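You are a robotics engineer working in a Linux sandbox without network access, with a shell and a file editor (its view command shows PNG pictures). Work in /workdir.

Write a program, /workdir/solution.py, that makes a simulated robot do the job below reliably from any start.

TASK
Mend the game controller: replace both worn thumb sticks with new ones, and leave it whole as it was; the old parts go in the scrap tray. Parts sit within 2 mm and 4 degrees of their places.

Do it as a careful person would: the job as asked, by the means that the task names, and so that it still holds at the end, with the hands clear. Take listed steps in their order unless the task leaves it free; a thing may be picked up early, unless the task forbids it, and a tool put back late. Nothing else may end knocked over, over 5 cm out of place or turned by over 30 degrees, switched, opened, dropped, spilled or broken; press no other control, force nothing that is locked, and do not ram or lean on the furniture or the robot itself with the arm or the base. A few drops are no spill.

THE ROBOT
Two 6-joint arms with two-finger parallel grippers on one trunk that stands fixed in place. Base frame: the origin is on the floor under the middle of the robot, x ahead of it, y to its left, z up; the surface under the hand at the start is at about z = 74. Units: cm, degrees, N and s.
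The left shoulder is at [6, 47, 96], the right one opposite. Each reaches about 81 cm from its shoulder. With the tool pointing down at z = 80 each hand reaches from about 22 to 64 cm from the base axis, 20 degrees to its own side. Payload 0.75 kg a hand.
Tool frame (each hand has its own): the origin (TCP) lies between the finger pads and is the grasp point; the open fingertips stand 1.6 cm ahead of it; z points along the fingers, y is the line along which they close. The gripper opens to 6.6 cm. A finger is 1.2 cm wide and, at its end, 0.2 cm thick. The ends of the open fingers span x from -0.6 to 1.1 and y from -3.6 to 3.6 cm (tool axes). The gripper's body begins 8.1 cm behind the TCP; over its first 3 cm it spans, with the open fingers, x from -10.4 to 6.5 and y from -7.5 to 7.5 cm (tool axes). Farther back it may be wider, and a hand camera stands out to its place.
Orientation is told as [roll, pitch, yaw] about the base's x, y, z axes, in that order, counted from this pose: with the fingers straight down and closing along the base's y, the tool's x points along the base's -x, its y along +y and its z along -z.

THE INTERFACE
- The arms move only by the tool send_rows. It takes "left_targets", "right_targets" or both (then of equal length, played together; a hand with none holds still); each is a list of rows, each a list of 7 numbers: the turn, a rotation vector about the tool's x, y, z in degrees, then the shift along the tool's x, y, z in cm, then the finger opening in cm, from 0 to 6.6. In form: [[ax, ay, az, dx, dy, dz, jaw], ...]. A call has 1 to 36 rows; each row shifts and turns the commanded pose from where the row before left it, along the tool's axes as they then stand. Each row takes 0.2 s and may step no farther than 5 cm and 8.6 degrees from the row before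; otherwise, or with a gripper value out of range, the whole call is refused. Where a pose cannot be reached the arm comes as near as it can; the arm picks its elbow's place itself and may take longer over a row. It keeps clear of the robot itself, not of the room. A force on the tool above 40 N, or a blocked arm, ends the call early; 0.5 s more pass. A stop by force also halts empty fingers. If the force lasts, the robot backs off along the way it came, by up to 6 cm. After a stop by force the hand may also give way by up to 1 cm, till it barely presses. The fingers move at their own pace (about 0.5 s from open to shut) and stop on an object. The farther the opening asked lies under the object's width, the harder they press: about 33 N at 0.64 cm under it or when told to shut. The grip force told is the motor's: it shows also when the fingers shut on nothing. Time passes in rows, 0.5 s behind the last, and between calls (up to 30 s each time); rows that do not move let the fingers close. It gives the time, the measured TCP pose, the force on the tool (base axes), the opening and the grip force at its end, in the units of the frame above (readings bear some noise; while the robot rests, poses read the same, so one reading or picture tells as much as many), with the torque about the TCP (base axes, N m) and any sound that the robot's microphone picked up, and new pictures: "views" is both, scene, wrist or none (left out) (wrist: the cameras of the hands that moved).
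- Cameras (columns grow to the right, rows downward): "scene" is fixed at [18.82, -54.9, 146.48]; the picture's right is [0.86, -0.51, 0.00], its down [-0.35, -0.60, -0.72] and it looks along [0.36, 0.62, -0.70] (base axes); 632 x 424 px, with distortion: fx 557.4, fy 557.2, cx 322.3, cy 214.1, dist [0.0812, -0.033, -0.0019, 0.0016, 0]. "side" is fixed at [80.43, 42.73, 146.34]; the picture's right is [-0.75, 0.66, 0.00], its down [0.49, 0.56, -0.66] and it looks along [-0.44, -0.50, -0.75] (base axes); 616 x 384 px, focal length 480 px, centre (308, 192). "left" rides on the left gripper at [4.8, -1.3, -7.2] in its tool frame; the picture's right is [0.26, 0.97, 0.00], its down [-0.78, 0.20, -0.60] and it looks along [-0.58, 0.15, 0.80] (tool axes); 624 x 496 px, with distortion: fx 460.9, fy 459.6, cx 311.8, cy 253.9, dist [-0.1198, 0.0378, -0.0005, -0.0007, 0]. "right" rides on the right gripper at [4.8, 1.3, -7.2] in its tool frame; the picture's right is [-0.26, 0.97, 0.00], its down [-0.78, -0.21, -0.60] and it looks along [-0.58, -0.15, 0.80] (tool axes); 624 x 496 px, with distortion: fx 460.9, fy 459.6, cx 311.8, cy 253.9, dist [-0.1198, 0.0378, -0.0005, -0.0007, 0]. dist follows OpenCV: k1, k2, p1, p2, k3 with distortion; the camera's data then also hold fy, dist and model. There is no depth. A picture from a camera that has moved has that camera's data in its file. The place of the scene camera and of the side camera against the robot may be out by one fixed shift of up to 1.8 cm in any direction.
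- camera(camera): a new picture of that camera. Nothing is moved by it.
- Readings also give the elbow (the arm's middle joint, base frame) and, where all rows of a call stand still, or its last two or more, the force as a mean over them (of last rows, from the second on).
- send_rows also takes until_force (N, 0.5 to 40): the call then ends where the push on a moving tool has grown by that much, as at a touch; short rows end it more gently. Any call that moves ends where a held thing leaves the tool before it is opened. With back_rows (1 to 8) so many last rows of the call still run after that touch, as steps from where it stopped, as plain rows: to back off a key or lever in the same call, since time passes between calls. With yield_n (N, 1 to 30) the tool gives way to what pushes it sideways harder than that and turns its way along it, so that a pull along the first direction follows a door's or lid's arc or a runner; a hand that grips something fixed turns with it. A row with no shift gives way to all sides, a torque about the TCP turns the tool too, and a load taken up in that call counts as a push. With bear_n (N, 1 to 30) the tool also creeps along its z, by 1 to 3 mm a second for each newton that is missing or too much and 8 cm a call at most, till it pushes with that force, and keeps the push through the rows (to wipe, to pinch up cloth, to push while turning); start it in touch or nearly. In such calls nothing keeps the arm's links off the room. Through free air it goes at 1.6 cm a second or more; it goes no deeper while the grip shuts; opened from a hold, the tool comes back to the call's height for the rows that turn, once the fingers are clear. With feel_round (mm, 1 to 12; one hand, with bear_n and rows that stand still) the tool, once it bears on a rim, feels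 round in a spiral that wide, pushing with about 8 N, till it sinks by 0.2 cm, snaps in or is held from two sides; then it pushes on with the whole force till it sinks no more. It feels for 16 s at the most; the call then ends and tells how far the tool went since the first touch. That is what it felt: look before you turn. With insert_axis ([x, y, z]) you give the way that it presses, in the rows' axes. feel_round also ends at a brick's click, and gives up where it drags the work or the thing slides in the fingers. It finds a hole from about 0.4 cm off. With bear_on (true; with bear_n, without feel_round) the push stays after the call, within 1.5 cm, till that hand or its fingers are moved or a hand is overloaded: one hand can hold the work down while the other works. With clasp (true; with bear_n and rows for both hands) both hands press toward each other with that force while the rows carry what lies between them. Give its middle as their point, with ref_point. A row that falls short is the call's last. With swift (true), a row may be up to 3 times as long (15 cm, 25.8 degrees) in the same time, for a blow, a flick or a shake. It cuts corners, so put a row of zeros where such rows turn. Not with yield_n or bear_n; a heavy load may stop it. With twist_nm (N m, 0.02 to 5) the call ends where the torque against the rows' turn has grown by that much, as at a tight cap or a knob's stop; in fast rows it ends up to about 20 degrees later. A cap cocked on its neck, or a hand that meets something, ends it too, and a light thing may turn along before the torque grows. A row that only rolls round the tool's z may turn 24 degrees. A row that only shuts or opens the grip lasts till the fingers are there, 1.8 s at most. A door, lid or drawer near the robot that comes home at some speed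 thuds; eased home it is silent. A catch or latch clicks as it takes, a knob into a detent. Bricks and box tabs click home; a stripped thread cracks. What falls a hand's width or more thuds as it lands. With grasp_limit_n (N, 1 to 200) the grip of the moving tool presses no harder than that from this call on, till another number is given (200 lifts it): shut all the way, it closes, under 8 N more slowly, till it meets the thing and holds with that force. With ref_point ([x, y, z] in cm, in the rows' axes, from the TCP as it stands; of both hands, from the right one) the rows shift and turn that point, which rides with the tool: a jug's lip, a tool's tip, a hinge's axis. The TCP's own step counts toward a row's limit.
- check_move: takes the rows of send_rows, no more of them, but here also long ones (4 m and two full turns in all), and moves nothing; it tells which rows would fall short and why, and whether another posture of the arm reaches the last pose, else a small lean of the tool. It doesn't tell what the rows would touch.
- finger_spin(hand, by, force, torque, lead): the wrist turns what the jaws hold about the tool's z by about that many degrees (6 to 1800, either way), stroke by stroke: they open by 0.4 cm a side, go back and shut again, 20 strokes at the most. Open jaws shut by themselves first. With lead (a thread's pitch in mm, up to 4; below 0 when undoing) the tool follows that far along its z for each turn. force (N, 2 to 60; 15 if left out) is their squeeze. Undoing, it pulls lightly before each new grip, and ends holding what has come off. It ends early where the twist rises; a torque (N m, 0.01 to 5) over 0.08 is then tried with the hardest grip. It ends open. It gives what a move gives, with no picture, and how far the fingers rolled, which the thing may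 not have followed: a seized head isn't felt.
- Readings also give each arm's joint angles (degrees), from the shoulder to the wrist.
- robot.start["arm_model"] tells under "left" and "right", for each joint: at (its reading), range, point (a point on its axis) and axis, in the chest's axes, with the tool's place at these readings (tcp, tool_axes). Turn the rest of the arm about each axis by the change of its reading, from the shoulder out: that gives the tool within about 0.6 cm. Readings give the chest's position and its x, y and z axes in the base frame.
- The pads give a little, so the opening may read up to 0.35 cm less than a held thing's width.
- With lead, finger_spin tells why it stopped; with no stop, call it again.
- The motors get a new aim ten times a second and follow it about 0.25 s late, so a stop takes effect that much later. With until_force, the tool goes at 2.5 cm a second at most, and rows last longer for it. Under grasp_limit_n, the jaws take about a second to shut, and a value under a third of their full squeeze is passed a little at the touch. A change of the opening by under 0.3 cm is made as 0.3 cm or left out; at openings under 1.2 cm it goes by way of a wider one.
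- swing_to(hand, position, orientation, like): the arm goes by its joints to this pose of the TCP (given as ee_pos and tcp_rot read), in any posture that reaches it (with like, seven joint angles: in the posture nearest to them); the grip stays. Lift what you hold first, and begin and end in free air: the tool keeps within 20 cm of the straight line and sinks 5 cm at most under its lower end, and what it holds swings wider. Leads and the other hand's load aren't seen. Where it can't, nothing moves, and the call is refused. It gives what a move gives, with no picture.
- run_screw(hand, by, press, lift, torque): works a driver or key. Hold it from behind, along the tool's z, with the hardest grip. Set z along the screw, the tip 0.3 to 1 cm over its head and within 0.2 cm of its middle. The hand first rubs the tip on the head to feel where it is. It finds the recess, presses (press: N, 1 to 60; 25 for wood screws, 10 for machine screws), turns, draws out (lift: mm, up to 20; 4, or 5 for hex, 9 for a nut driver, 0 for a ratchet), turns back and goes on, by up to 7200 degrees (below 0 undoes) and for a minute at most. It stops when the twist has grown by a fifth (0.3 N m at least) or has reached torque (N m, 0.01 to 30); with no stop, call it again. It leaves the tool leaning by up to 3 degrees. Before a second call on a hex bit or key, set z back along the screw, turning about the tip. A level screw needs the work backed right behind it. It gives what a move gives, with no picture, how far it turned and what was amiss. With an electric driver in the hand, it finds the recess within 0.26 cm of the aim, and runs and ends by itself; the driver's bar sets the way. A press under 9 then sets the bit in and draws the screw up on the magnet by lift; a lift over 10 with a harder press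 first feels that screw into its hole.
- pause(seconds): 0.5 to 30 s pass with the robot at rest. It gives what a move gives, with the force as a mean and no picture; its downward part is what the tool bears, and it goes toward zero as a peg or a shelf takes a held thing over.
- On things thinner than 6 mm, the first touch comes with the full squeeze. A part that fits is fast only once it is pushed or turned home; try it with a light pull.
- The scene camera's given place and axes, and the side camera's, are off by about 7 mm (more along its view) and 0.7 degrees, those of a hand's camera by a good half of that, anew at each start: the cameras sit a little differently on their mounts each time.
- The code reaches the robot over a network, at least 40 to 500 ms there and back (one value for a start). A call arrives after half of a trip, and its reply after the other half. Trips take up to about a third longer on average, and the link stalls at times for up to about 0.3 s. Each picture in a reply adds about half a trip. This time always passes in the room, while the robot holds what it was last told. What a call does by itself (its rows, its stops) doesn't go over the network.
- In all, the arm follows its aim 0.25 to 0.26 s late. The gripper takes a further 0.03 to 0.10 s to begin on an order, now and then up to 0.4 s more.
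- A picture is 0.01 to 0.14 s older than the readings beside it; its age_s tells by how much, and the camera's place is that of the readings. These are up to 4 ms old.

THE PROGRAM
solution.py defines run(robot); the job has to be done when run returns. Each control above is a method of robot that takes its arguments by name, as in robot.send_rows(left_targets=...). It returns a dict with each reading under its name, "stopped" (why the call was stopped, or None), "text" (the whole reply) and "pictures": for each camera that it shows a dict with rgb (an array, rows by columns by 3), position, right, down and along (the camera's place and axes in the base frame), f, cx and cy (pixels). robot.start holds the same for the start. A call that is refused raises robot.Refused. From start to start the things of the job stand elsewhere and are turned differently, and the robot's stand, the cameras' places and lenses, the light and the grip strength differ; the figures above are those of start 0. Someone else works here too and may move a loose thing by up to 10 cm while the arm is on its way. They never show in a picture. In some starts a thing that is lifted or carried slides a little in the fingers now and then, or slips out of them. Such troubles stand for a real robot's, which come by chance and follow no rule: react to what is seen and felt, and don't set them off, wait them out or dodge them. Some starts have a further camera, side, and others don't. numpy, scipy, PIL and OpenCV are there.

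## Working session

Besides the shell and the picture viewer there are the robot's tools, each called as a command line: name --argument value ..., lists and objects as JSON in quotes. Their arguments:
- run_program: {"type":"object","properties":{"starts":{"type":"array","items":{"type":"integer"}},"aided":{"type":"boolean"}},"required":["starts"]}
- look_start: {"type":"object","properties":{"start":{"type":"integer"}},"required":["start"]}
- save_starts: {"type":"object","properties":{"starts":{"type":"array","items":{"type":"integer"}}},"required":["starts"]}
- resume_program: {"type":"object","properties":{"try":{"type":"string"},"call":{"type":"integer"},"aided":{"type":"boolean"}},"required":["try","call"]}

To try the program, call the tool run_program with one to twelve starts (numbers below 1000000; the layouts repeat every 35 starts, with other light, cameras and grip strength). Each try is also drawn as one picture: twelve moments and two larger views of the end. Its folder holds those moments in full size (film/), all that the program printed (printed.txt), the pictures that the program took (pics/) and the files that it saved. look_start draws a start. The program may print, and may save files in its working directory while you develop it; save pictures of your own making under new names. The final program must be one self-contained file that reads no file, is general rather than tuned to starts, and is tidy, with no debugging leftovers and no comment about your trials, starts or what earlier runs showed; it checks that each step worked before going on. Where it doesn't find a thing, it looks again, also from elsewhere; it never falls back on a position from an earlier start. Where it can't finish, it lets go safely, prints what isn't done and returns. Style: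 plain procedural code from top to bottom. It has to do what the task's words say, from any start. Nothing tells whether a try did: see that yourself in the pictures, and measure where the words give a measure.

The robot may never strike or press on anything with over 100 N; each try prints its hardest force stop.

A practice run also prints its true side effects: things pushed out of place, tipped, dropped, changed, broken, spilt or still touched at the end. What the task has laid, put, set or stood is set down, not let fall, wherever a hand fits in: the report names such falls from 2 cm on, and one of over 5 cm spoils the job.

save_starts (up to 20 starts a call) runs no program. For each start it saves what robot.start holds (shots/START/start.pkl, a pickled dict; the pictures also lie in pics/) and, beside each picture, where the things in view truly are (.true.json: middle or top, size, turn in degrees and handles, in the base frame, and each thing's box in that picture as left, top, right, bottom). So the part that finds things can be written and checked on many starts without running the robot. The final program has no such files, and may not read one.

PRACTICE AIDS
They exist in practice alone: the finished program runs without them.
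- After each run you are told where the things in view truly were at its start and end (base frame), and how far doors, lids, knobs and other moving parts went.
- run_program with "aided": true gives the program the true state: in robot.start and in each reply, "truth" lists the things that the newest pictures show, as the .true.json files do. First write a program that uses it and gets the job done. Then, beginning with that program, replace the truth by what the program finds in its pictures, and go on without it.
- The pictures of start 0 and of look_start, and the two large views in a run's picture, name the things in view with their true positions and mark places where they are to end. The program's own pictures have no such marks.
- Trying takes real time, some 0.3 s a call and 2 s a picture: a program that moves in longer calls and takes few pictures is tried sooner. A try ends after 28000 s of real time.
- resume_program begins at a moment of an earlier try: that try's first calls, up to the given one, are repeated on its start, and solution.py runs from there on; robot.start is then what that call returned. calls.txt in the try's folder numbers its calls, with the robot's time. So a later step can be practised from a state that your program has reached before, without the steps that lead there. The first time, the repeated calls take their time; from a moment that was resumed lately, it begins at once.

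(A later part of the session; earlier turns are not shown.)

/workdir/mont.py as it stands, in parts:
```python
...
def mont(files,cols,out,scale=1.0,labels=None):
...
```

run_program --starts '[212,213,214,215,216,217,218,219,220,221,222,223]' --aided false

```text
start 212: the program ran to its end; ended at 612 s after 319 calls; force stops 0; side effects: none; picture: runs/054_start212/film.png
truly, at the start (base frame, cm): game controller middle [38.9, 1.4, 75.1], turned -100.0 degrees; new thumb stick middle [51.3, 10.1, 75.3], turned -34.0 degrees; new thumb stick middle [51.4, 22.2, 75.3], turned -103.0 degrees; stick retainer middle [41.0, 1.1, 75.7], turned -100.0 degrees; controller faceplate middle [41.3, 1.0, 76.1], turned -100.0 degrees; worn thumb stick middle [41.4, 3.3, 76.6], turned -100.0 degrees; worn thumb stick middle [40.6, -1.2, 76.6], turned -100.0 degrees; scrap top [48.8, -17.0, 74.4], turned -90.0 degrees; scrap tray middle [48.8, -17.0, 75.4], turned -90.0 degrees; phone frame middle [32.6, 46.0, 75.4], turned -90.0 degrees; flat battery middle [41.8, 46.0, 75.4], turned -90.0 degrees; large parts rest middle [41.8, 46.0, 74.9], turned -90.0 degrees; phone back shell middle [51.0, 46.0, 75.5], turned -90.0 degrees; cloth tray middle [41.8, -40.0, 75.1], turned -90.0 degrees; controller leaflet middle [70.7, 2.0, 87.3], turned -94.0 degrees
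truly, at the end (base frame, cm): game controller middle [39.2, 1.6, 75.1], turned -100.0 degrees; new thumb stick middle [41.6, 3.5, 76.6], turned -99.0 degrees; new thumb stick middle [40.8, -1.0, 76.6], turned -100.0 degrees; stick retainer middle [41.2, 1.3, 75.7], turned -99.0 degrees; controller faceplate middle [41.5, 1.2, 76.1], turned -100.0 degrees; worn thumb stick middle [51.0, -19.2, 75.7], turned -90.0 degrees; worn thumb stick middle [47.3, -14.5, 75.7], turned 136.0 degrees; scrap top [48.8, -17.0, 74.4], turned -90.0 degrees; phone frame middle [32.6, 46.0, 75.4], turned -90.0 degrees; flat battery middle [41.8, 46.0, 75.4], turned -90.0 degrees; cloth tray middle [41.8, -40.0, 75.1], turned -90.0 degrees; large parts rest middle [41.8, 46.0, 74.9], turned -90.0 degrees; scrap tray middle [48.8, -17.0, 75.4], turned -90.0 degrees
Both thumb sticks are replaced, and the worn ones are in the scrap tray.

start 213: the program ran to its end; ended at 717 s after 410 calls; force stops 0; side effects: none; picture: runs/054_start213/film.png
truly, at the start (base frame, cm): game controller middle [37.9, -3.3, 75.1], turned -113.0 degrees; new thumb stick middle [46.8, 11.5, 75.3], turned 81.0 degrees; new thumb stick middle [50.0, 18.8, 75.3], turned 73.0 degrees; stick retainer middle [39.8, -4.1, 75.7], turned -113.0 degrees; controller faceplate middle [40.1, -4.2, 76.1], turned -113.0 degrees; worn thumb stick middle [40.7, -2.0, 76.6], turned -113.0 degrees; worn thumb stick middle [38.9, -6.2, 76.6], turned -113.0 degrees; scrap top [55.1, 0.3, 74.4], turned 9.0 degrees; scrap tray middle [55.1, 0.3, 75.4], turned 9.0 degrees; cloth tray middle [46.8, -40.0, 75.1], turned -90.0 degrees; phone frame middle [37.6, 46.0, 75.4], turned -90.0 degrees
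truly, at the end (base frame, cm): game controller middle [37.6, -3.2, 75.1], turned -113.0 degrees; new thumb stick middle [40.5, -1.9, 76.6], turned 68.0 degrees; new thumb stick middle [38.7, -6.1, 76.6], turned 68.0 degrees; controller faceplate middle [39.9, -4.1, 76.1], turned -113.0 degrees; worn thumb stick middle [57.2, 2.7, 75.7], turned -81.0 degrees; worn thumb stick middle [52.8, 1.6, 75.7], turned -126.0 degrees; scrap top [55.1, 0.3, 74.4], turned 9.0 degrees; phone frame middle [37.6, 46.0, 75.4], turned -90.0 degrees; cloth tray middle [46.8, -40.0, 75.1], turned -90.0 degrees; flat battery middle [46.8, 46.0, 75.4], turned -90.0 degrees; large parts rest middle [46.8, 46.0, 74.9], turned -90.0 degrees; phone back shell middle [56.0, 46.0, 75.5], turned -90.0 degrees
Trouble: the new 1 is not where it was.
Both thumb sticks are replaced, and the worn ones are in the scrap tray.

start 214: the program ran to its end; ended at 800 s after 408 calls; force stops 0; side effects: none; picture: runs/054_start214/film.png
truly, at the start (base frame, cm): game controller middle [36.1, 3.0, 75.1], turned -129.0 degrees; new thumb stick middle [50.2, 9.2, 75.3], turned 103.0 degrees; new thumb stick middle [39.1, -11.0, 75.3], turned -33.0 degrees; stick retainer middle [37.7, 1.7, 75.7], turned -129.0 degrees; controller faceplate middle [37.9, 1.5, 76.1], turned -129.0 degrees; worn thumb stick middle [39.1, 3.5, 76.6], turned -129.0 degrees; worn thumb stick middle [36.3, -0.1, 76.6], turned -129.0 degrees; scrap top [43.8, -22.0, 74.4], turned -90.0 degrees; scrap tray middle [43.8, -22.0, 75.4], turned -90.0 degrees; controller leaflet middle [65.9, -5.6, 87.3], turned -91.0 degrees; flat battery middle [36.8, 41.0, 75.4], turned -90.0 degrees; phone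 frame middle [27.6, 41.0, 75.4], turned -90.0 degrees; large parts rest middle [36.8, 41.0, 74.9], turned -90.0 degrees; phone back shell middle [46.0, 41.0, 75.5], turned -90.0 degrees; cloth tray middle [36.8, -45.0, 75.1], turned -90.0 degrees
truly, at the end (base frame, cm): game controller middle [35.8, 2.4, 75.1], turned -129.0 degrees; new thumb stick middle [36.0, -0.7, 76.6], turned 52.0 degrees; new thumb stick middle [38.8, 2.9, 76.6], turned -128.0 degrees; stick retainer middle [37.4, 1.1, 75.7], turned -128.0 degrees; controller faceplate middle [37.6, 0.9, 76.1], turned -129.0 degrees; worn thumb stick middle [41.9, -23.2, 75.7], turned 46.0 degrees; worn thumb stick middle [46.6, -19.1, 75.7], turned -90.0 degrees; scrap top [43.9, -21.9, 74.4], turned -90.0 degrees; cloth tray middle [36.8, -45.0, 75.1], turned -90.0 degrees; phone frame middle [27.6, 41.0, 75.4], turned -90.0 degrees; large parts rest middle [36.8, 41.0, 74.9], turned -90.0 degrees; phone back shell middle [46.0, 41.0, 75.5], turned -90.0 degrees; scrap tray middle [43.9, -21.9, 75.4], turned -90.0 degrees; phone leaflet middle [64.7, 61.5, 87.3], turned -90.0 degrees
Both thumb sticks are replaced, and the worn ones are in the scrap tray.

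start 215: the program ran to its end; ended at 800 s after 442 calls; force stops 0; side effects: none; picture: runs/054_start215/film.png
truly, at the start (base frame, cm): game controller middle [34.2, 13.2, 75.1], turned -141.0 degrees; new thumb stick middle [54.5, 6.0, 75.3], turned 159.0 degrees; new thumb stick middle [56.2, 16.9, 75.3], turned 22.0 degrees; controller faceplate middle [35.7, 11.3, 76.1], turned -141.0 degrees; worn thumb stick middle [37.3, 13.0, 76.6], turned -141.0 degrees; worn thumb stick middle [33.7, 10.1, 76.6], turned -141.0 degrees; scrap top [45.6, -6.2, 74.4], turned -157.0 degrees; scrap tray middle [45.6, -6.2, 75.4], turned -157.0 degrees; flat battery middle [41.8, 46.0, 75.4], turned -90.0 degrees; phone frame middle [32.6, 46.0, 75.4], turned -90.0 degrees; large parts rest middle [41.8, 46.0, 74.9], turned -90.0 degrees; phone back shell middle [51.0, 46.0, 75.5], turned -90.0 degrees; cloth tray middle [41.8, -40.0, 75.1], turned -90.0 degrees; controller leaflet middle [74.1, 4.3, 87.3], turned -86.0 degrees
truly, at the end (base frame, cm): game controller middle [34.3, 12.6, 75.1], turned -141.0 degrees; new thumb stick middle [37.4, 12.4, 76.6], turned -140.0 degrees; new thumb stick middle [33.8, 9.5, 76.6], turned 40.0 degrees; stick retainer middle [35.6, 10.9, 75.7], turned -141.0 degrees; controller faceplate middle [35.8, 10.7, 76.1], turned -141.0 degrees; worn thumb stick middle [42.6, -5.2, 75.7], turned -114.0 degrees; worn thumb stick middle [44.4, -9.3, 75.7], turned -112.0 degrees; scrap top [45.6, -6.2, 74.4], turned -157.0 degrees; cloth tray middle [41.8, -40.0, 75.1], turned -90.0 degrees; phone frame middle [32.6, 46.0, 75.4], turned -90.0 degrees; flat battery middle [41.8, 46.0, 75.4], turned -90.0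 degrees; large parts rest middle [41.8, 46.0, 74.9], turned -90.0 degrees; phone back shell middle [51.0, 46.0, 75.5], turned -90.0 degrees; scrap tray middle [45.6, -6.2, 75.4], turned -157.0 degrees
Trouble: the worn 2 does not come loose.
Both thumb sticks are replaced, and the worn ones are in the scrap tray.

start 216: the program ran to its end; ended at 626 s after 372 calls; force stops 0; side effects: none; picture: runs/054_start216/film.png
truly, at the start (base frame, cm): game controller middle [38.5, 15.2, 75.1], turned -35.0 degrees; new thumb stick middle [46.1, 30.7, 75.3], turned -22.0 degrees; new thumb stick middle [29.7, 37.2, 75.3], turned -138.0 degrees; controller faceplate middle [39.9, 17.2, 76.1], turned -35.0 degrees; worn thumb stick middle [37.8, 18.3, 76.6], turned -35.0 degrees; worn thumb stick middle [41.6, 15.6, 76.6], turned -35.0 degrees; scrap top [43.8, -7.0, 74.4], turned -90.0 degrees; scrap tray middle [43.8, -7.0, 75.4], turned -90.0 degrees; flat battery middle [36.8, 56.0, 75.4], turned -90.0 degrees; phone back shell middle [46.0, 56.0, 75.5], turned -90.0 degrees; large parts rest middle [36.8, 56.0, 74.9], turned -90.0 degrees; cloth tray middle [36.8, -30.0, 75.1], turned -90.0 degrees; phone frame middle [27.6, 56.0, 75.4], turned -90.0 degrees; controller leaflet middle [68.1, 11.5, 87.3], turned -81.0 degrees
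truly, at the end (base frame, cm): game controller middle [38.1, 15.4, 75.1], turned -37.0 degrees; new thumb stick middle [41.2, 15.7, 76.6], turned 144.0 degrees; new thumb stick middle [37.5, 18.4, 76.6], turned -36.0 degrees; stick retainer middle [39.3, 17.1, 75.7], turned -37.0 degrees; controller faceplate middle [39.5, 17.3, 76.1], turned -37.0 degrees; worn thumb stick middle [46.2, -9.3, 75.7], turned -134.0 degrees; worn thumb stick middle [41.6, -4.5, 75.7], turned -142.0 degrees; scrap top [43.9, -7.1, 74.4], turned -90.0 degrees; cloth tray middle [36.8, -30.0, 75.1], turned -90.0 degrees; flat battery middle [36.8, 56.0, 75.4], turned -90.0 degrees; phone frame middle [27.6, 56.0, 75.4], turned -90.0 degrees; large parts rest middle [36.8, 56.0, 74.9], turned -90.0 degrees; phone back shell middle [46.0, 56.0, 75.5], turned -90.0 degrees; scrap tray middle [43.9, -7.1, 75.4], turned -90.0 degrees
Both thumb sticks are replaced, and the worn ones are in the scrap tray.

start 217: the program ran to its end; ended at 741 s after 377 calls; force stops 0; side effects: none; picture: runs/054_start217/film.png
truly, at the start (base frame, cm): game controller middle [43.8, 13.5, 75.1], turned -95.0 degrees; new thumb stick middle [55.5, 34.1, 75.3], turned 63.0 degrees; new thumb stick middle [49.0, 27.2, 75.3], turned 47.0 degrees; stick retainer middle [45.9, 13.3, 75.7], turned -95.0 degrees; controller faceplate middle [46.2, 13.2, 76.1], turned -95.0 degrees; worn thumb stick middle [46.1, 15.5, 76.6], turned -95.0 degrees; worn thumb stick middle [45.7, 11.0, 76.6], turned -95.0 degrees; scrap top [53.8, -17.0, 74.4], turned -90.0 degrees; phone frame middle [37.6, 46.0, 75.4], turned -90.0 degrees; flat battery middle [46.8, 46.0, 75.4], turned -90.0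 degrees; large parts rest middle [46.8, 46.0, 74.9], turned -90.0 degrees; phone back shell middle [56.0, 46.0, 75.5], turned -90.0 degrees; scrap tray middle [53.8, -17.0, 75.4], turned -90.0 degrees; controller leaflet middle [75.8, 0.9, 87.3], turned -90.0 degrees
truly, at the end (base frame, cm): game controller middle [44.2, 13.5, 75.1], turned -97.0 degrees; new thumb stick middle [46.6, 15.6, 76.6], turned 84.0 degrees; new thumb stick middle [46.0, 11.0, 76.6], turned 84.0 degrees; controller faceplate middle [46.6, 13.2, 76.1], turned -96.0 degrees; worn thumb stick middle [52.0, -18.9, 75.7], turned 180.0 degrees; worn thumb stick middle [55.8, -14.3, 75.7], turned -136.0 degrees; scrap top [53.9, -16.9, 74.4], turned -90.0 degrees; phone frame middle [37.6, 46.0, 75.4], turned -90.0 degrees; cloth tray middle [46.8, -40.0, 75.1], turned -90.0 degrees; flat battery middle [46.8, 46.0, 75.4], turned -90.0 degrees; large parts rest middle [46.8, 46.0, 74.9], turned -90.0 degrees; phone back shell middle [56.0, 46.0, 75.5], turned -90.0 degrees; scrap tray middle [53.9, -16.9, 75.4], turned -90.0 degrees
Both thumb sticks are replaced, and the worn ones are in the scrap tray.

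start 218: the program ran to its end; ended at 811 s after 451 calls; force stops 0; side effects: none; picture: runs/054_start218/film.png
truly, at the start (base frame, cm): game controller middle [35.2, -8.8, 75.1], turned -101.0 degrees; new thumb stick middle [44.9, 24.3, 75.3], turned -42.0 degrees; new thumb stick middle [44.5, 17.4, 75.3], turned -122.0 degrees; stick retainer middle [37.2, -9.2, 75.7], turned -101.0 degrees; controller faceplate middle [37.5, -9.3, 76.1], turned -101.0 degrees; worn thumb stick middle [37.7, -7.0, 76.6], turned -101.0 degrees; worn thumb stick middle [36.8, -11.5, 76.6], turned -101.0 degrees; scrap top [43.8, -27.0, 74.4], turned -90.0 degrees; controller leaflet middle [62.8, 7.4, 87.3], turned -87.0 degrees; scrap tray middle [43.8, -27.0, 75.4], turned -90.0 degrees; flat battery middle [36.8, 36.0, 75.4], turned -90.0 degrees; phone frame middle [27.6, 36.0, 75.4], turned -90.0 degrees; large parts rest middle [36.8, 36.0, 74.9], turned -90.0 degrees; phone back shell middle [46.0, 36.0, 75.5], turned -90.0 degrees
truly, at the end (base frame, cm): game controller middle [34.2, -8.8, 75.1], turned -101.0 degrees; new thumb stick middle [36.8, -6.9, 76.6], turned -101.0 degrees; new thumb stick middle [35.9, -11.5, 76.6], turned -101.0 degrees; stick retainer middle [36.3, -9.2, 75.7], turned -100.0 degrees; controller faceplate middle [36.6, -9.3, 76.1], turned -101.0 degrees; worn thumb stick middle [41.8, -24.5, 75.7], turned 134.0 degrees; worn thumb stick middle [46.0, -29.0, 75.7], turned -135.0 degrees; scrap top [43.8, -27.0, 74.4], turned -90.0 degrees; flat battery middle [36.8, 36.0, 75.4], turned -90.0 degrees; phone frame middle [27.6, 36.0, 75.4], turned -90.0 degrees; large parts rest middle [36.8, 36.0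, 74.9], turned -90.0 degrees; phone back shell middle [46.0, 36.0, 75.5], turned -90.0 degrees; scrap tray middle [43.8, -27.0, 75.4], turned -90.0 degrees; cloth tray middle [36.8, -50.0, 75.1], turned -90.0 degrees; phone leaflet middle [64.7, 56.5, 87.3], turned -90.0 degrees; controller leaflet middle [62.8, 7.4, 87.3], turned -87.0 degrees
Trouble: the worn 1 does not come loose.
Both thumb sticks are replaced, and the worn ones are in the scrap tray.

start 219: the program ran to its end; ended at 605 s after 354 calls; force stops 0; side effects: none; picture: runs/054_start219/film.png
truly, at the start (base frame, cm): game controller middle [40.3, 6.4, 75.1], turned -89.0 degrees; new thumb stick middle [50.7, 21.2, 75.3], turned -167.0 degrees; new thumb stick middle [37.3, 26.2, 75.3], turned -28.0 degrees; stick retainer middle [42.4, 6.5, 75.7], turned -89.0 degrees; controller faceplate middle [42.7, 6.5, 76.1], turned -89.0 degrees; worn thumb stick middle [42.3, 8.8, 76.6], turned -89.0 degrees; worn thumb stick middle [42.4, 4.2, 76.6], turned -89.0 degrees; scrap top [53.8, -12.0, 74.4], turned -90.0 degrees; phone frame middle [37.6, 51.0, 75.4], turned -90.0 degrees; flat battery middle [46.8, 51.0, 75.4], turned -90.0 degrees; large parts rest middle [46.8, 51.0, 74.9], turned -90.0 degrees; phone back shell middle [56.0, 51.0, 75.5], turned -90.0 degrees; scrap tray middle [53.8, -12.0, 75.4], turned -90.0 degrees
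truly, at the end (base frame, cm): game controller middle [40.2, 6.8, 75.1], turned -88.0 degrees; new thumb stick middle [42.2, 9.2, 76.6], turned -87.0 degrees; new thumb stick middle [42.4, 4.6, 76.6], turned 93.0 degrees; stick retainer middle [42.3, 6.9, 75.7], turned -88.0 degrees; controller faceplate middle [42.6, 6.9, 76.1], turned -88.0 degrees; worn thumb stick middle [50.9, -13.8, 75.7], turned -89.0 degrees; worn thumb stick middle [51.5, -9.6, 75.7], turned -45.0 degrees; scrap top [53.8, -12.0, 74.4], turned -90.0 degrees; cloth tray middle [46.8, -35.0, 75.1], turned -90.0 degrees; phone frame middle [37.6, 51.0, 75.4], turned -90.0 degrees; flat battery middle [46.8, 51.0, 75.4], turned -90.0 degrees; large parts rest middle [46.8, 51.0, 74.9], turned -90.0 degrees; phone back shell middle [56.0, 51.0, 75.5], turned -90.0 degrees; scrap tray middle [53.8, -12.0, 75.4], turned -90.0 degrees
Trouble: the worn 2 is not where it was.
Both thumb sticks are replaced, and the worn ones are in the scrap tray.

start 220: the program ran to its end; ended at 790 s after 445 calls; force stops 0; side effects: none; picture: runs/054_start220/film.png
truly, at the start (base frame, cm): game controller middle [40.3, 5.6, 75.1], turned -55.0 degrees; new thumb stick middle [42.9, 24.3, 75.3], turned 153.0 degrees; new thumb stick middle [35.3, 19.7, 75.3], turned 4.0 degrees; stick retainer middle [42.1, 6.9, 75.7], turned -55.0 degrees; controller faceplate middle [42.3, 7.0, 76.1], turned -55.0 degrees; worn thumb stick middle [40.7, 8.7, 76.6], turned -55.0 degrees; worn thumb stick middle [43.4, 5.0, 76.6], turned -55.0 degrees; scrap top [43.8, -12.0, 74.4], turned -90.0 degrees; scrap tray middle [43.8, -12.0, 75.4], turned -90.0 degrees; flat battery middle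 [36.8, 51.0, 75.4], turned -90.0 degrees; large parts rest middle [36.8, 51.0, 74.9], turned -90.0 degrees; phone frame middle [27.6, 51.0, 75.4], turned -90.0 degrees; phone back shell middle [46.0, 51.0, 75.5], turned -90.0 degrees; controller leaflet middle [65.8, 14.2, 87.3], turned -89.0 degrees; cloth tray middle [36.8, -35.0, 75.1], turned -90.0 degrees
truly, at the end (base frame, cm): game controller middle [40.1, 5.1, 75.1], turned -57.0 degrees; new thumb stick middle [43.1, 4.3, 76.6], turned -57.0 degrees; new thumb stick middle [40.6, 8.2, 76.6], turned 124.0 degrees; stick retainer middle [41.8, 6.3, 75.7], turned -57.0 degrees; controller faceplate middle [42.1, 6.4, 76.1], turned -56.0 degrees; worn thumb stick middle [41.5, -13.7, 75.7], turned -135.0 degrees; worn thumb stick middle [46.5, -13.7, 75.7], turned -135.0 degrees; scrap top [43.8, -12.0, 74.4], turned -90.0 degrees; cloth tray middle [36.8, -35.0, 75.1], turned -90.0 degrees; flat battery middle [36.8, 51.0, 75.4], turned -90.0 degrees; phone frame middle [27.6, 51.0, 75.4], turned -90.0 degrees; large parts rest middle [36.8, 51.0, 74.9], turned -90.0 degrees; phone back shell middle [46.0, 51.0, 75.5], turned -90.0 degrees; scrap tray middle [43.8, -12.0, 75.4], turned -90.0 degrees; controller leaflet middle [65.8, 14.2, 87.3], turned -89.0 degrees
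Trouble: the worn 2 does not come loose.
Both thumb sticks are replaced, and the worn ones are in the scrap tray.

start 221: the program ran to its end; ended at 931 s after 501 calls; force stops 0; side effects: none; picture: runs/054_start221/film.png
truly, at the start (base frame, cm): game controller middle [35.9, -4.7, 75.1], turned -100.0 degrees; new thumb stick middle [45.1, 15.2, 75.3], turned -111.0 degrees; new thumb stick middle [51.1, -5.4, 75.3], turned -36.0 degrees; stick retainer middle [37.9, -5.0, 75.7], turned -100.0 degrees; controller faceplate middle [38.2, -5.1, 76.1], turned -100.0 degrees; worn thumb stick middle [38.3, -2.8, 76.6], turned -100.0 degrees; worn thumb stick middle [37.5, -7.3, 76.6], turned -100.0 degrees; scrap top [43.8, -22.0, 74.4], turned -90.0 degrees; scrap tray middle [43.8, -22.0, 75.4], turned -90.0 degrees; cloth tray middle [36.8, -45.0, 75.1], turned -90.0 degrees; controller leaflet middle [66.8, -6.4, 87.3], turned -95.0 degrees
truly, at the end (base frame, cm): game controller middle [35.1, -4.4, 75.1], turned -101.0 degrees; new thumb stick middle [37.6, -2.6, 76.6], turned -101.0 degrees; new thumb stick middle [36.8, -7.1, 76.6], turned -101.0 degrees; stick retainer middle [37.2, -4.8, 75.7], turned -100.0 degrees; controller faceplate middle [37.5, -4.9, 76.1], turned -101.0 degrees; worn thumb stick middle [46.3, -24.1, 75.7], turned 180.0 degrees; worn thumb stick middle [41.8, -19.8, 75.7], turned -179.0 degrees; scrap top [43.8, -22.0, 74.4], turned -90.0 degrees; flat battery middle [36.8, 41.0, 75.4], turned -90.0 degrees; phone frame middle [27.6, 41.0, 75.4], turned -90.0 degrees; large parts rest middle [36.8, 41.0, 74.9], turned -90.0 degrees; cloth tray middle [36.8, -45.0, 75.1], turned -90.0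 degrees; phone back shell middle [46.0, 41.0, 75.5], turned -90.0 degrees; scrap tray middle [43.8, -22.0, 75.4], turned -90.0 degrees; phone leaflet middle [64.7, 61.5, 87.3], turned -90.0 degrees
Trouble: the new 1 was not gripped.
Trouble: the worn 2 does not come loose.
Both thumb sticks are replaced, and the worn ones are in the scrap tray.

start 222: the program ran to its end; ended at 743 s after 404 calls; force stops 0; side effects: none; picture: runs/054_start222/film.png
truly, at the start (base frame, cm): game controller middle [38.2, 17.8, 75.1], turned -72.0 degrees; new thumb stick middle [53.4, 21.1, 75.3], turned -146.0 degrees; new thumb stick middle [59.1, 20.5, 75.3], turned 42.0 degrees; stick retainer middle [40.2, 18.5, 75.7], turned -72.0 degrees; controller faceplate middle [40.5, 18.6, 76.1], turned -72.0 degrees; worn thumb stick middle [39.5, 20.7, 76.6], turned -72.0 degrees; worn thumb stick middle [40.9, 16.3, 76.6], turned -72.0 degrees; scrap top [51.1, -2.9, 74.4], turned 83.0 degrees; scrap tray middle [51.1, -2.9, 75.4], turned 83.0 degrees; phone frame middle [37.6, 51.0, 75.4], turned -90.0 degrees; flat battery middle [46.8, 51.0, 75.4], turned -90.0 degrees; large parts rest middle [46.8, 51.0, 74.9], turned -90.0 degrees; phone back shell middle [56.0, 51.0, 75.5], turned -90.0 degrees; cloth tray middle [46.8, -35.0, 75.1], turned -90.0 degrees
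truly, at the end (base frame, cm): game controller middle [39.0, 18.8, 75.1], turned -72.0 degrees; new thumb stick middle [40.3, 21.7, 76.6], turned -72.0 degrees; new thumb stick middle [41.7, 17.3, 76.6], turned 108.0 degrees; stick retainer middle [41.0, 19.5, 75.7], turned -72.0 degrees; controller faceplate middle [41.2, 19.6, 76.1], turned -72.0 degrees; worn thumb stick middle [53.5, -1.2, 75.7], turned -99.0 degrees; worn thumb stick middle [49.3, -0.8, 75.7], turned -97.0 degrees; scrap top [51.1, -2.9, 74.4], turned 83.0 degrees; cloth tray middle [46.8, -35.0, 75.1], turned -90.0 degrees; phone frame middle [37.6, 51.0, 75.4], turned -90.0 degrees; flat battery middle [46.8, 51.0, 75.4], turned -90.0 degrees; large parts rest middle [46.8, 51.0, 74.9], turned -90.0 degrees; phone back shell middle [56.0, 51.0, 75.5], turned -90.0 degrees
Both thumb sticks are replaced, and the worn ones are in the scrap tray.

start 223: the program ran to its end; ended at 919 s after 466 calls; force stops 0; side effects: none; picture: runs/054_start223/film.png
truly, at the start (base frame, cm): game controller middle [52.1, 23.2, 75.1], turned -16.0 degrees; new thumb stick middle [41.1, 5.3, 75.3], turned -42.0 degrees; new thumb stick middle [51.6, 7.2, 75.3], turned 138.0 degrees; controller faceplate middle [52.8, 25.5, 76.1], turned -16.0 degrees; worn thumb stick middle [50.5, 25.9, 76.6], turned -16.0 degrees; worn thumb stick middle [54.9, 24.6, 76.6], turned -16.0 degrees; scrap top [53.8, -12.0, 74.4], turned -90.0 degrees; phone frame middle [37.6, 51.0, 75.4], turned -90.0 degrees; flat battery middle [46.8, 51.0, 75.4], turned -90.0 degrees; large parts rest middle [46.8, 51.0, 74.9], turned -90.0 degrees; phone back shell middle [56.0, 51.0, 75.5], turned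 -90.0 degrees; scrap tray middle [53.8, -12.0, 75.4], turned -90.0 degrees; controller leaflet middle [77.4, 17.8, 87.3], turned -83.0 degrees
truly, at the end (base frame, cm): game controller middle [52.4, 22.3, 75.1], turned -16.0 degrees; new thumb stick middle [55.2, 23.7, 76.6], turned 165.0 degrees; new thumb stick middle [50.7, 24.9, 76.6], turned -16.0 degrees; stick retainer middle [53.0, 24.3, 75.7], turned -16.0 degrees; controller faceplate middle [53.0, 24.6, 76.1], turned -16.0 degrees; worn thumb stick middle [56.8, -14.3, 75.7], turned -91.0 degrees; worn thumb stick middle [50.6, -9.5, 75.7], turned -89.0 degrees; cloth tray middle [46.8, -35.0, 75.1], turned -90.0 degrees; phone frame middle [37.6, 51.0, 75.4], turned -90.0 degrees; flat battery middle [46.8, 51.0, 75.4], turned -90.0 degrees; large parts rest middle [46.8, 51.0, 74.9], turned -90.0 degrees; phone back shell middle [56.0, 51.0, 75.5], turned -90.0 degrees; scrap tray middle [53.7, -12.0, 75.4], turned -90.0 degrees
Trouble: the left hand does not get to its part.
Trouble: the left hand does not get to its part.
Both thumb sticks are replaced, and the worn ones are in the scrap tray.
```

View /workdir/runs/054_start223/film.png

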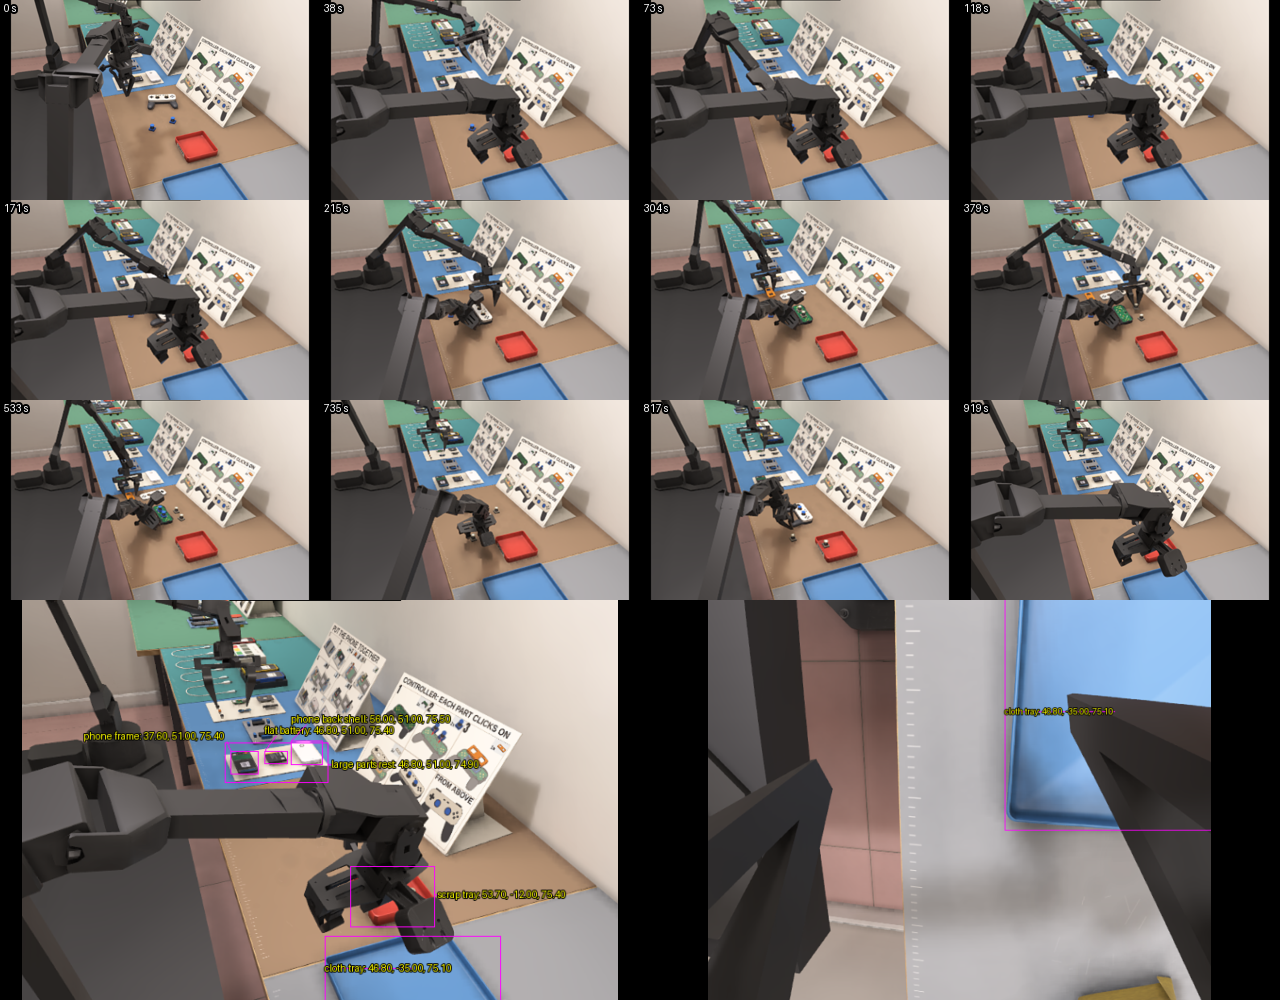

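```bash
cd /workdir && cp solution.py final_v1.py && ls runs/054_start223 runs/054_start223/film && ls runs/054_start223/pics | wc -l && head -c 1500 runs/054_start223/calls.txt
```

```text
runs/054_start223:
calls.txt
film
film.png
pics
printed.txt
solution.py

runs/054_start223/film:
00_0s.png
01_38s.png
02_73s.png
03_118s.png
04_171s.png
05_215s.png
06_304s.png
07_379s.png
08_533s.png
09_735s.png
10_817s.png
11_919s.png
280
1 0.2 s camera
2 0.9 s camera
3 6.5 s send_rows
4 12.3 s send_rows
5 12.6 s camera
6 15.5 s send_rows
7 15.8 s camera
8 18.7 s send_rows
9 19.0 s camera
10 22.3 s send_rows
11 24.9 s send_rows
12 25.3 s camera
13 28.2 s send_rows
14 28.6 s camera
15 31.5 s send_rows
16 31.8 s camera
17 34.5 s send_rows
18 34.9 s camera
19 37.7 s send_rows
20 38.1 s camera
21 41.0 s send_rows
22 41.3 s camera
23 44.2 s send_rows
24 44.5 s camera
25 59.6 s send_rows
26 66.0 s send_rows
27 66.4 s camera
28 69.5 s send_rows
29 69.8 s camera
30 72.7 s send_rows
31 74.4 s send_rows
32 74.8 s camera
33 76.5 s send_rows
34 81.5 s send_rows
35 81.9 s camera
36 84.0 s send_rows
37 85.4 s send_rows
38 86.9 s send_rows
39 88.3 s send_rows
40 90.0 s send_rows
41 91.7 s send_rows
42 94.1 s send_rows
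43 94.5 s camera
44 101.7 s send_rows
45 102.1 s camera
46 105.1 s send_rows
47 105.4 s camera
48 108.3 s send_rows
49 110.0 s send_rows
50 110.3 s camera
51 112.0 s send_rows
52 118.2 s send_rows
53 118.5 s camera
54 120.8 s send_rows
55 122.2 s send_rows
56 123.7 s send_rows
57 125.0 s send_rows
58 126.6 s send_rows
59 128.3 s send_rows
60 130.8 s send_rows
61 131.1 s camera
62 134.3 s send_rows
63 134.6 s camera
64 137.5 s send_rows
65 137.8 s camera
66 140.7 s send_rows
67 142.1 s send_rows
68 143.6 s send_rows
69 146.1 s send_rows
70 148.5 s send_rows
71 148.9 s camera
72 151.9 s send_rows
73 152.2 s camera
74 155.1 s send_rows
75 157.7 s send_rows
76 159.4 s send_rows
77 159.7 s camera
78 161.4 s send_row
```

```bash
cd /workdir && ls runs/054_start223/pics | tail -30; cat mont.py | head -30; cat lg.sh
```

```text
451_left.json
451_left.png
454_left.json
454_left.png
463_left.json
463_left.png
468_right.json
468_right.png
470_right.json
470_right.png
474_right.json
474_right.png
475_right.json
475_right.png
478_right.json
478_right.png
481_right.json
481_right.png
490_right.json
490_right.png
496_left.json
496_left.png
498_left.json
498_left.png
502_left.json
502_left.png
505_left.json
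505_left.png
516_left.json
516_left.png
import sys,cv2,numpy as np
def mont(files,cols,out,scale=1.0,labels=None):
    ims=[cv2.imread(f) if isinstance(f,str) else f for f in files]
    if scale!=1: ims=[cv2.resize(i,None,fx=scale,fy=scale,interpolation=cv2.INTER_AREA if scale<1 else cv2.INTER_CUBIC) for i in ims]
    h=max(i.shape[0] for i in ims);w=max(i.shape[1] for i in ims)
    rows=(len(ims)+cols-1)//cols
    M=np.zeros((rows*h,cols*w,3),np.uint8)
    for k,i in enumerate(ims):
        y,x=(k//cols)*h,(k%cols)*w
        M[y:y+i.shape[0],x:x+i.shape[1]]=i
        lab=labels[k] if labels else (files[k].split('/')[-1] if isinstance(files[k],str) else '')
        cv2.putText(M,str(lab),(x+4,y+16),0,0.5,(0,255,255),1)
    cv2.imwrite(out,M)
if __name__=='__main__':
    mont(sys.argv[4:],int(sys.argv[2]),sys.argv[1],float(sys.argv[3]))
#!/bin/bash
# lg.sh run-dir : short log
grep -v "^  t=\|^      miss\|see#\|TRUTH\|^SAVED\|^FINGERS" $1/log.txt | cut -c1-${2:-150}
```

```bash
cd /workdir && cat > endv.py <<'E'
# endv.py prefix starts... : last picture in which the controller lies nearest the picture's middle after the last snap
import sys,glob,json,re,cv2,numpy as np
from mont import mont
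pre=sys.argv[1];ims=[];labs=[]
for s in sys.argv[2:]:
    d=f'runs/{pre}_start{s}'
    fs=sorted(glob.glob(d+'/pics/*_left.png')+glob.glob(d+'/pics/*_right.png'),key=lambda f:int(f.split('/')[-1].split('_')[0]))
    best=None
    for f in fs[::-1][:45]:
        im=cv2.imread(f).astype(int)
        blue=(im[...,0]>1.8*im[...,2]+10)&(im[...,0]>60)&(im[...,1]<0.75*im[...,0])
        white=(im.min(2)>150)&(np.ptp(im,axis=2)<45)
        n,l,st,c=cv2.connectedComponentsWithStats(blue.astype(np.uint8))
        k=[i for i in range(1,n) if 500<st[i,4]<9000 and cv2.dilate((l==i).astype(np.uint8),np.ones((25,25)))[white].sum()>500]
        if len(k)==2:
            best=f;break
    ims.append(best or fs[-1]);labs.append(f'{s} {ims[-1].split("/")[-1]} of {fs[-1].split("/")[-1]}')
mont(ims,4,'v/end.png',0.62,labs)
E
python3 endv.py 054 212 213 214 215 216 217 218 219 220 221 222 223
```

```text
(no output)
```

View /workdir/v/end.png

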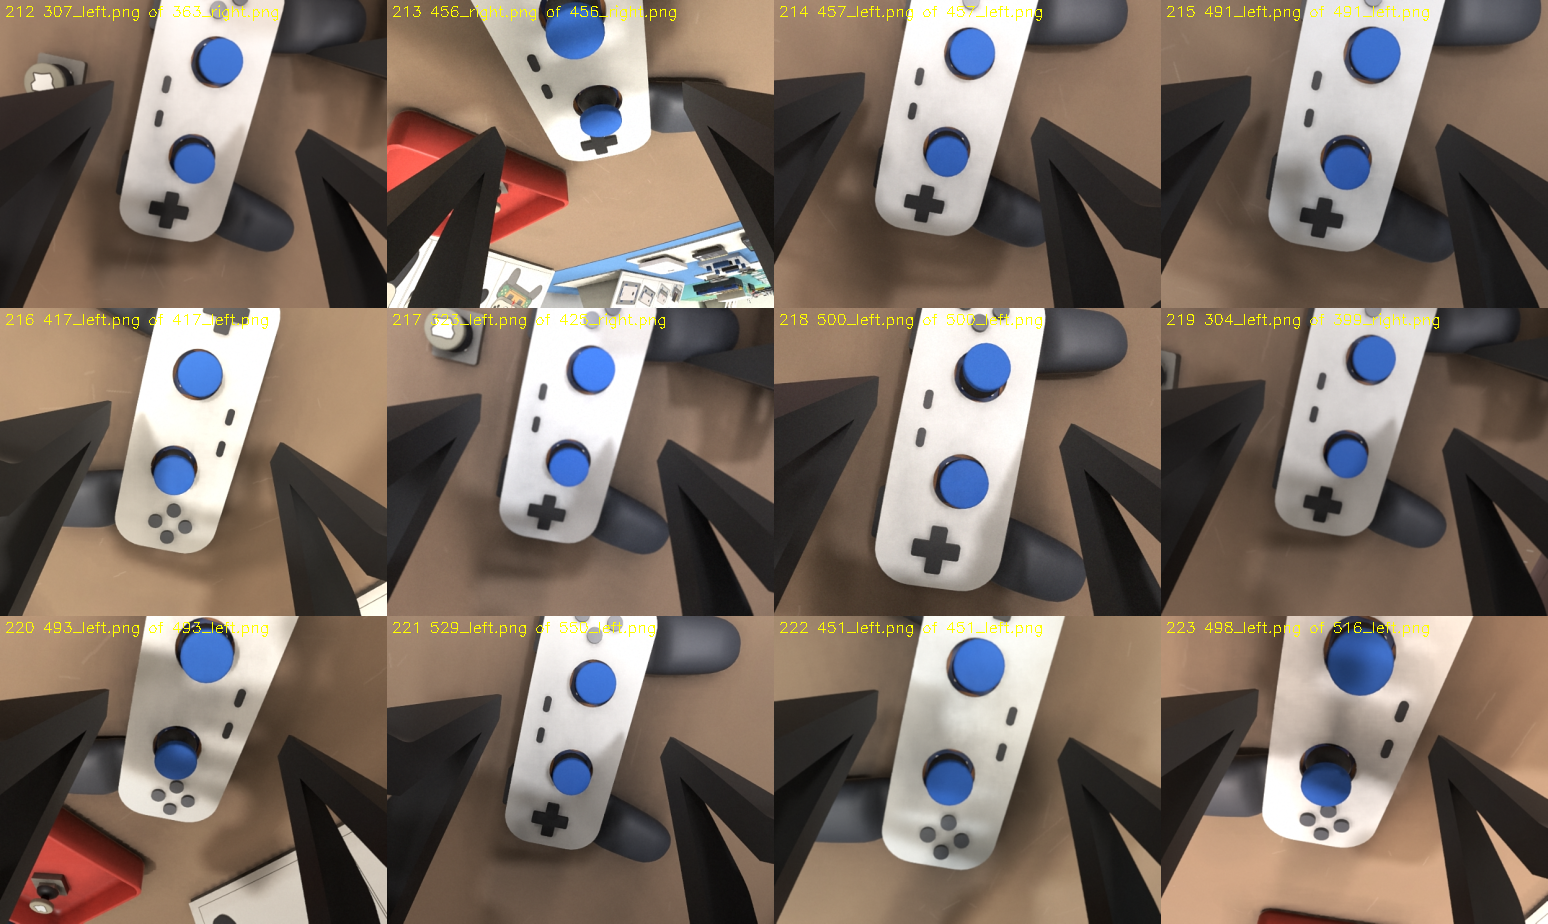

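```bash
cd /workdir && ls runs/054_start223/pics | grep png | sort -n | head -40 | tr '\n' ' '; python3 - <<'E'
import glob
from mont import mont
fs=sorted(glob.glob('runs/054_start223/pics/*.png'),key=lambda f:int(f.split('/')[-1].split('_')[0]))
fs=[f for f in fs if 24<int(f.split('/')[-1].split('_')[0])<100][:20]
mont(fs,5,'v/a.png',0.5)
E
```

```text
000_left.png 000_right.png 000_scene.png 000_side.png 001_left.png 002_right.png 007_right.png 009_right.png 012_right.png 016_left.png 018_left.png 021_left.png 023_left.png 026_left.png 028_left.png 031_left.png 036_left.png 038_left.png 042_left.png 046_left.png 056_left.png 059_left.png 061_left.png 065_left.png 069_left.png 078_left.png 081_left.png 083_left.png 090_left.png 093_left.png 097_left.png 101_left.png 112_left.png 117_right.png 120_right.png 122_right.png 129_left.png 131_left.png 133_left.png 137_left.png 
```

View /workdir/v/a.png

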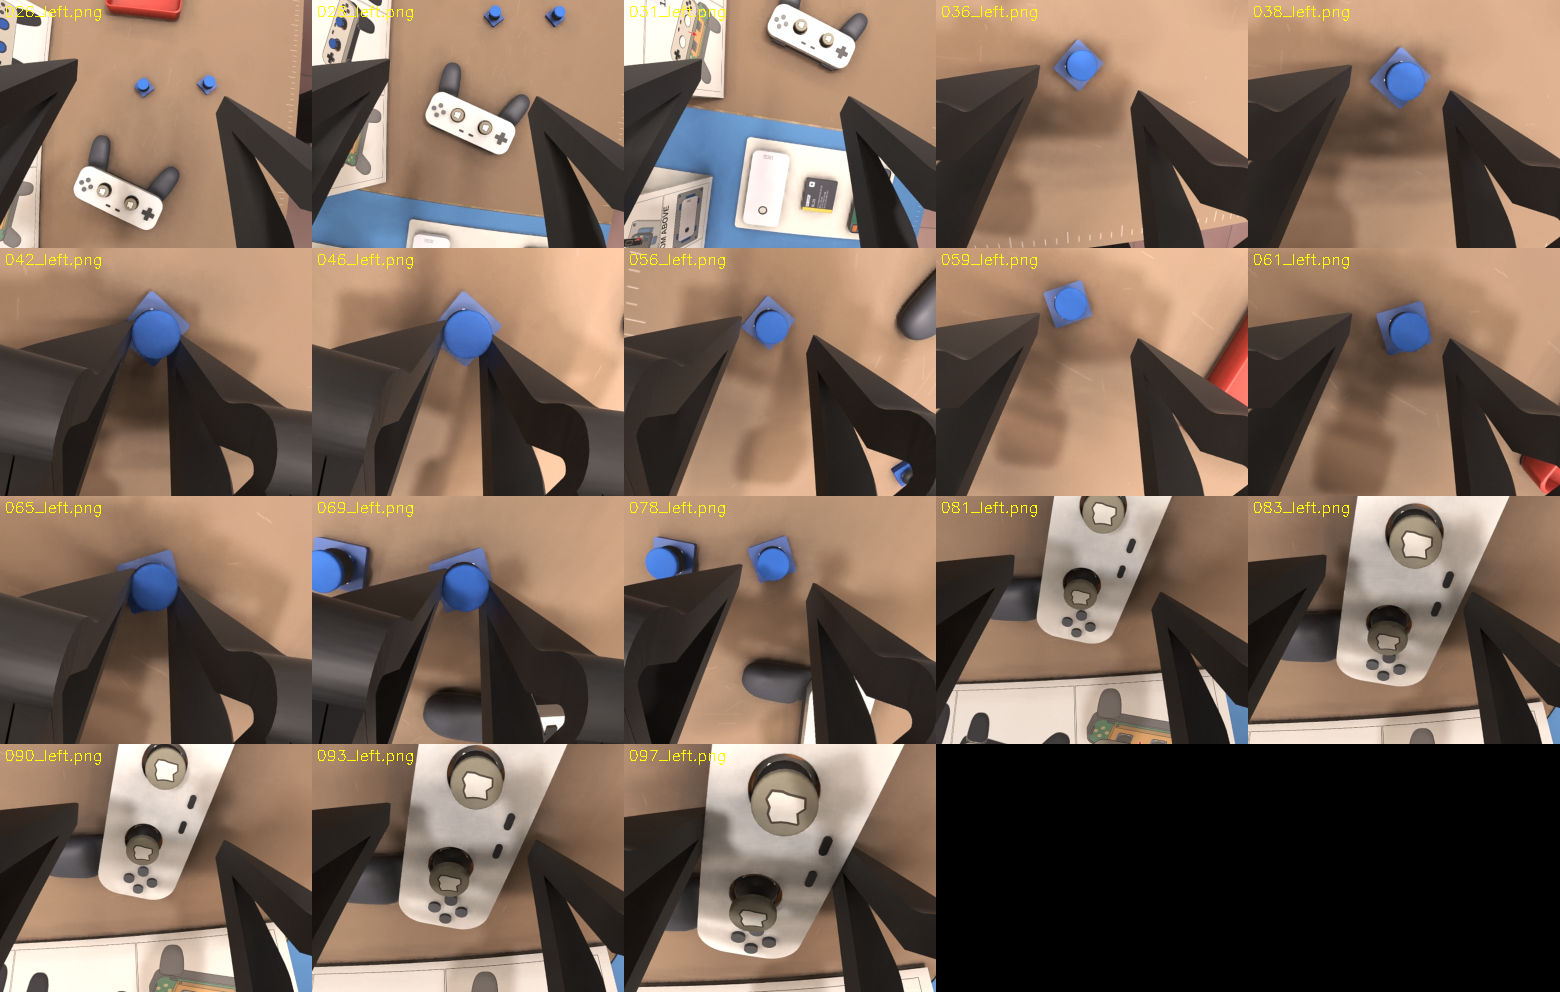

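```bash
cd /workdir && python3 - <<'E'
import glob
from mont import mont
def P(s):
    return sorted(glob.glob(f'runs/054_start{s}/pics/*.png'),key=lambda f:int(f.split('/')[-1].split('_')[0]))
fs=[f for f in P(221) if 24<int(f.split('/')[-1].split('_')[0])<110][:24]
mont(fs,6,'v/a.png',0.4)
E
```

```text
(no output)
```

View /workdir/v/a.png

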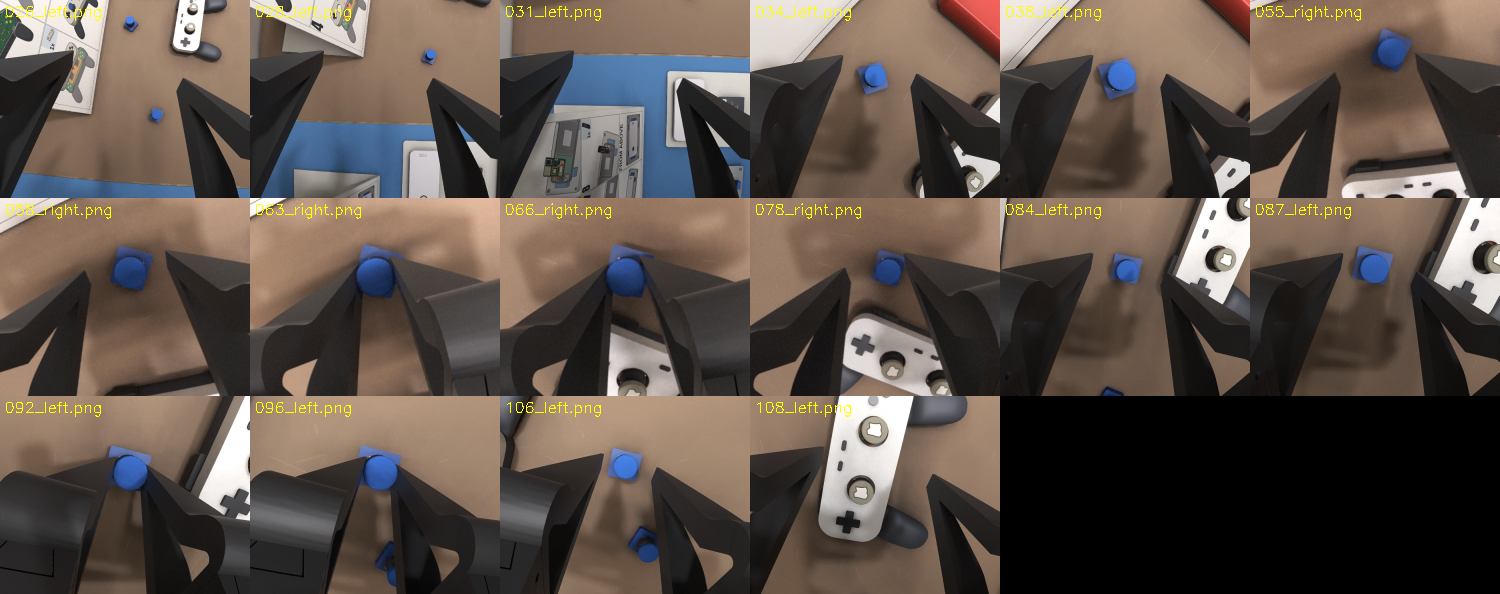

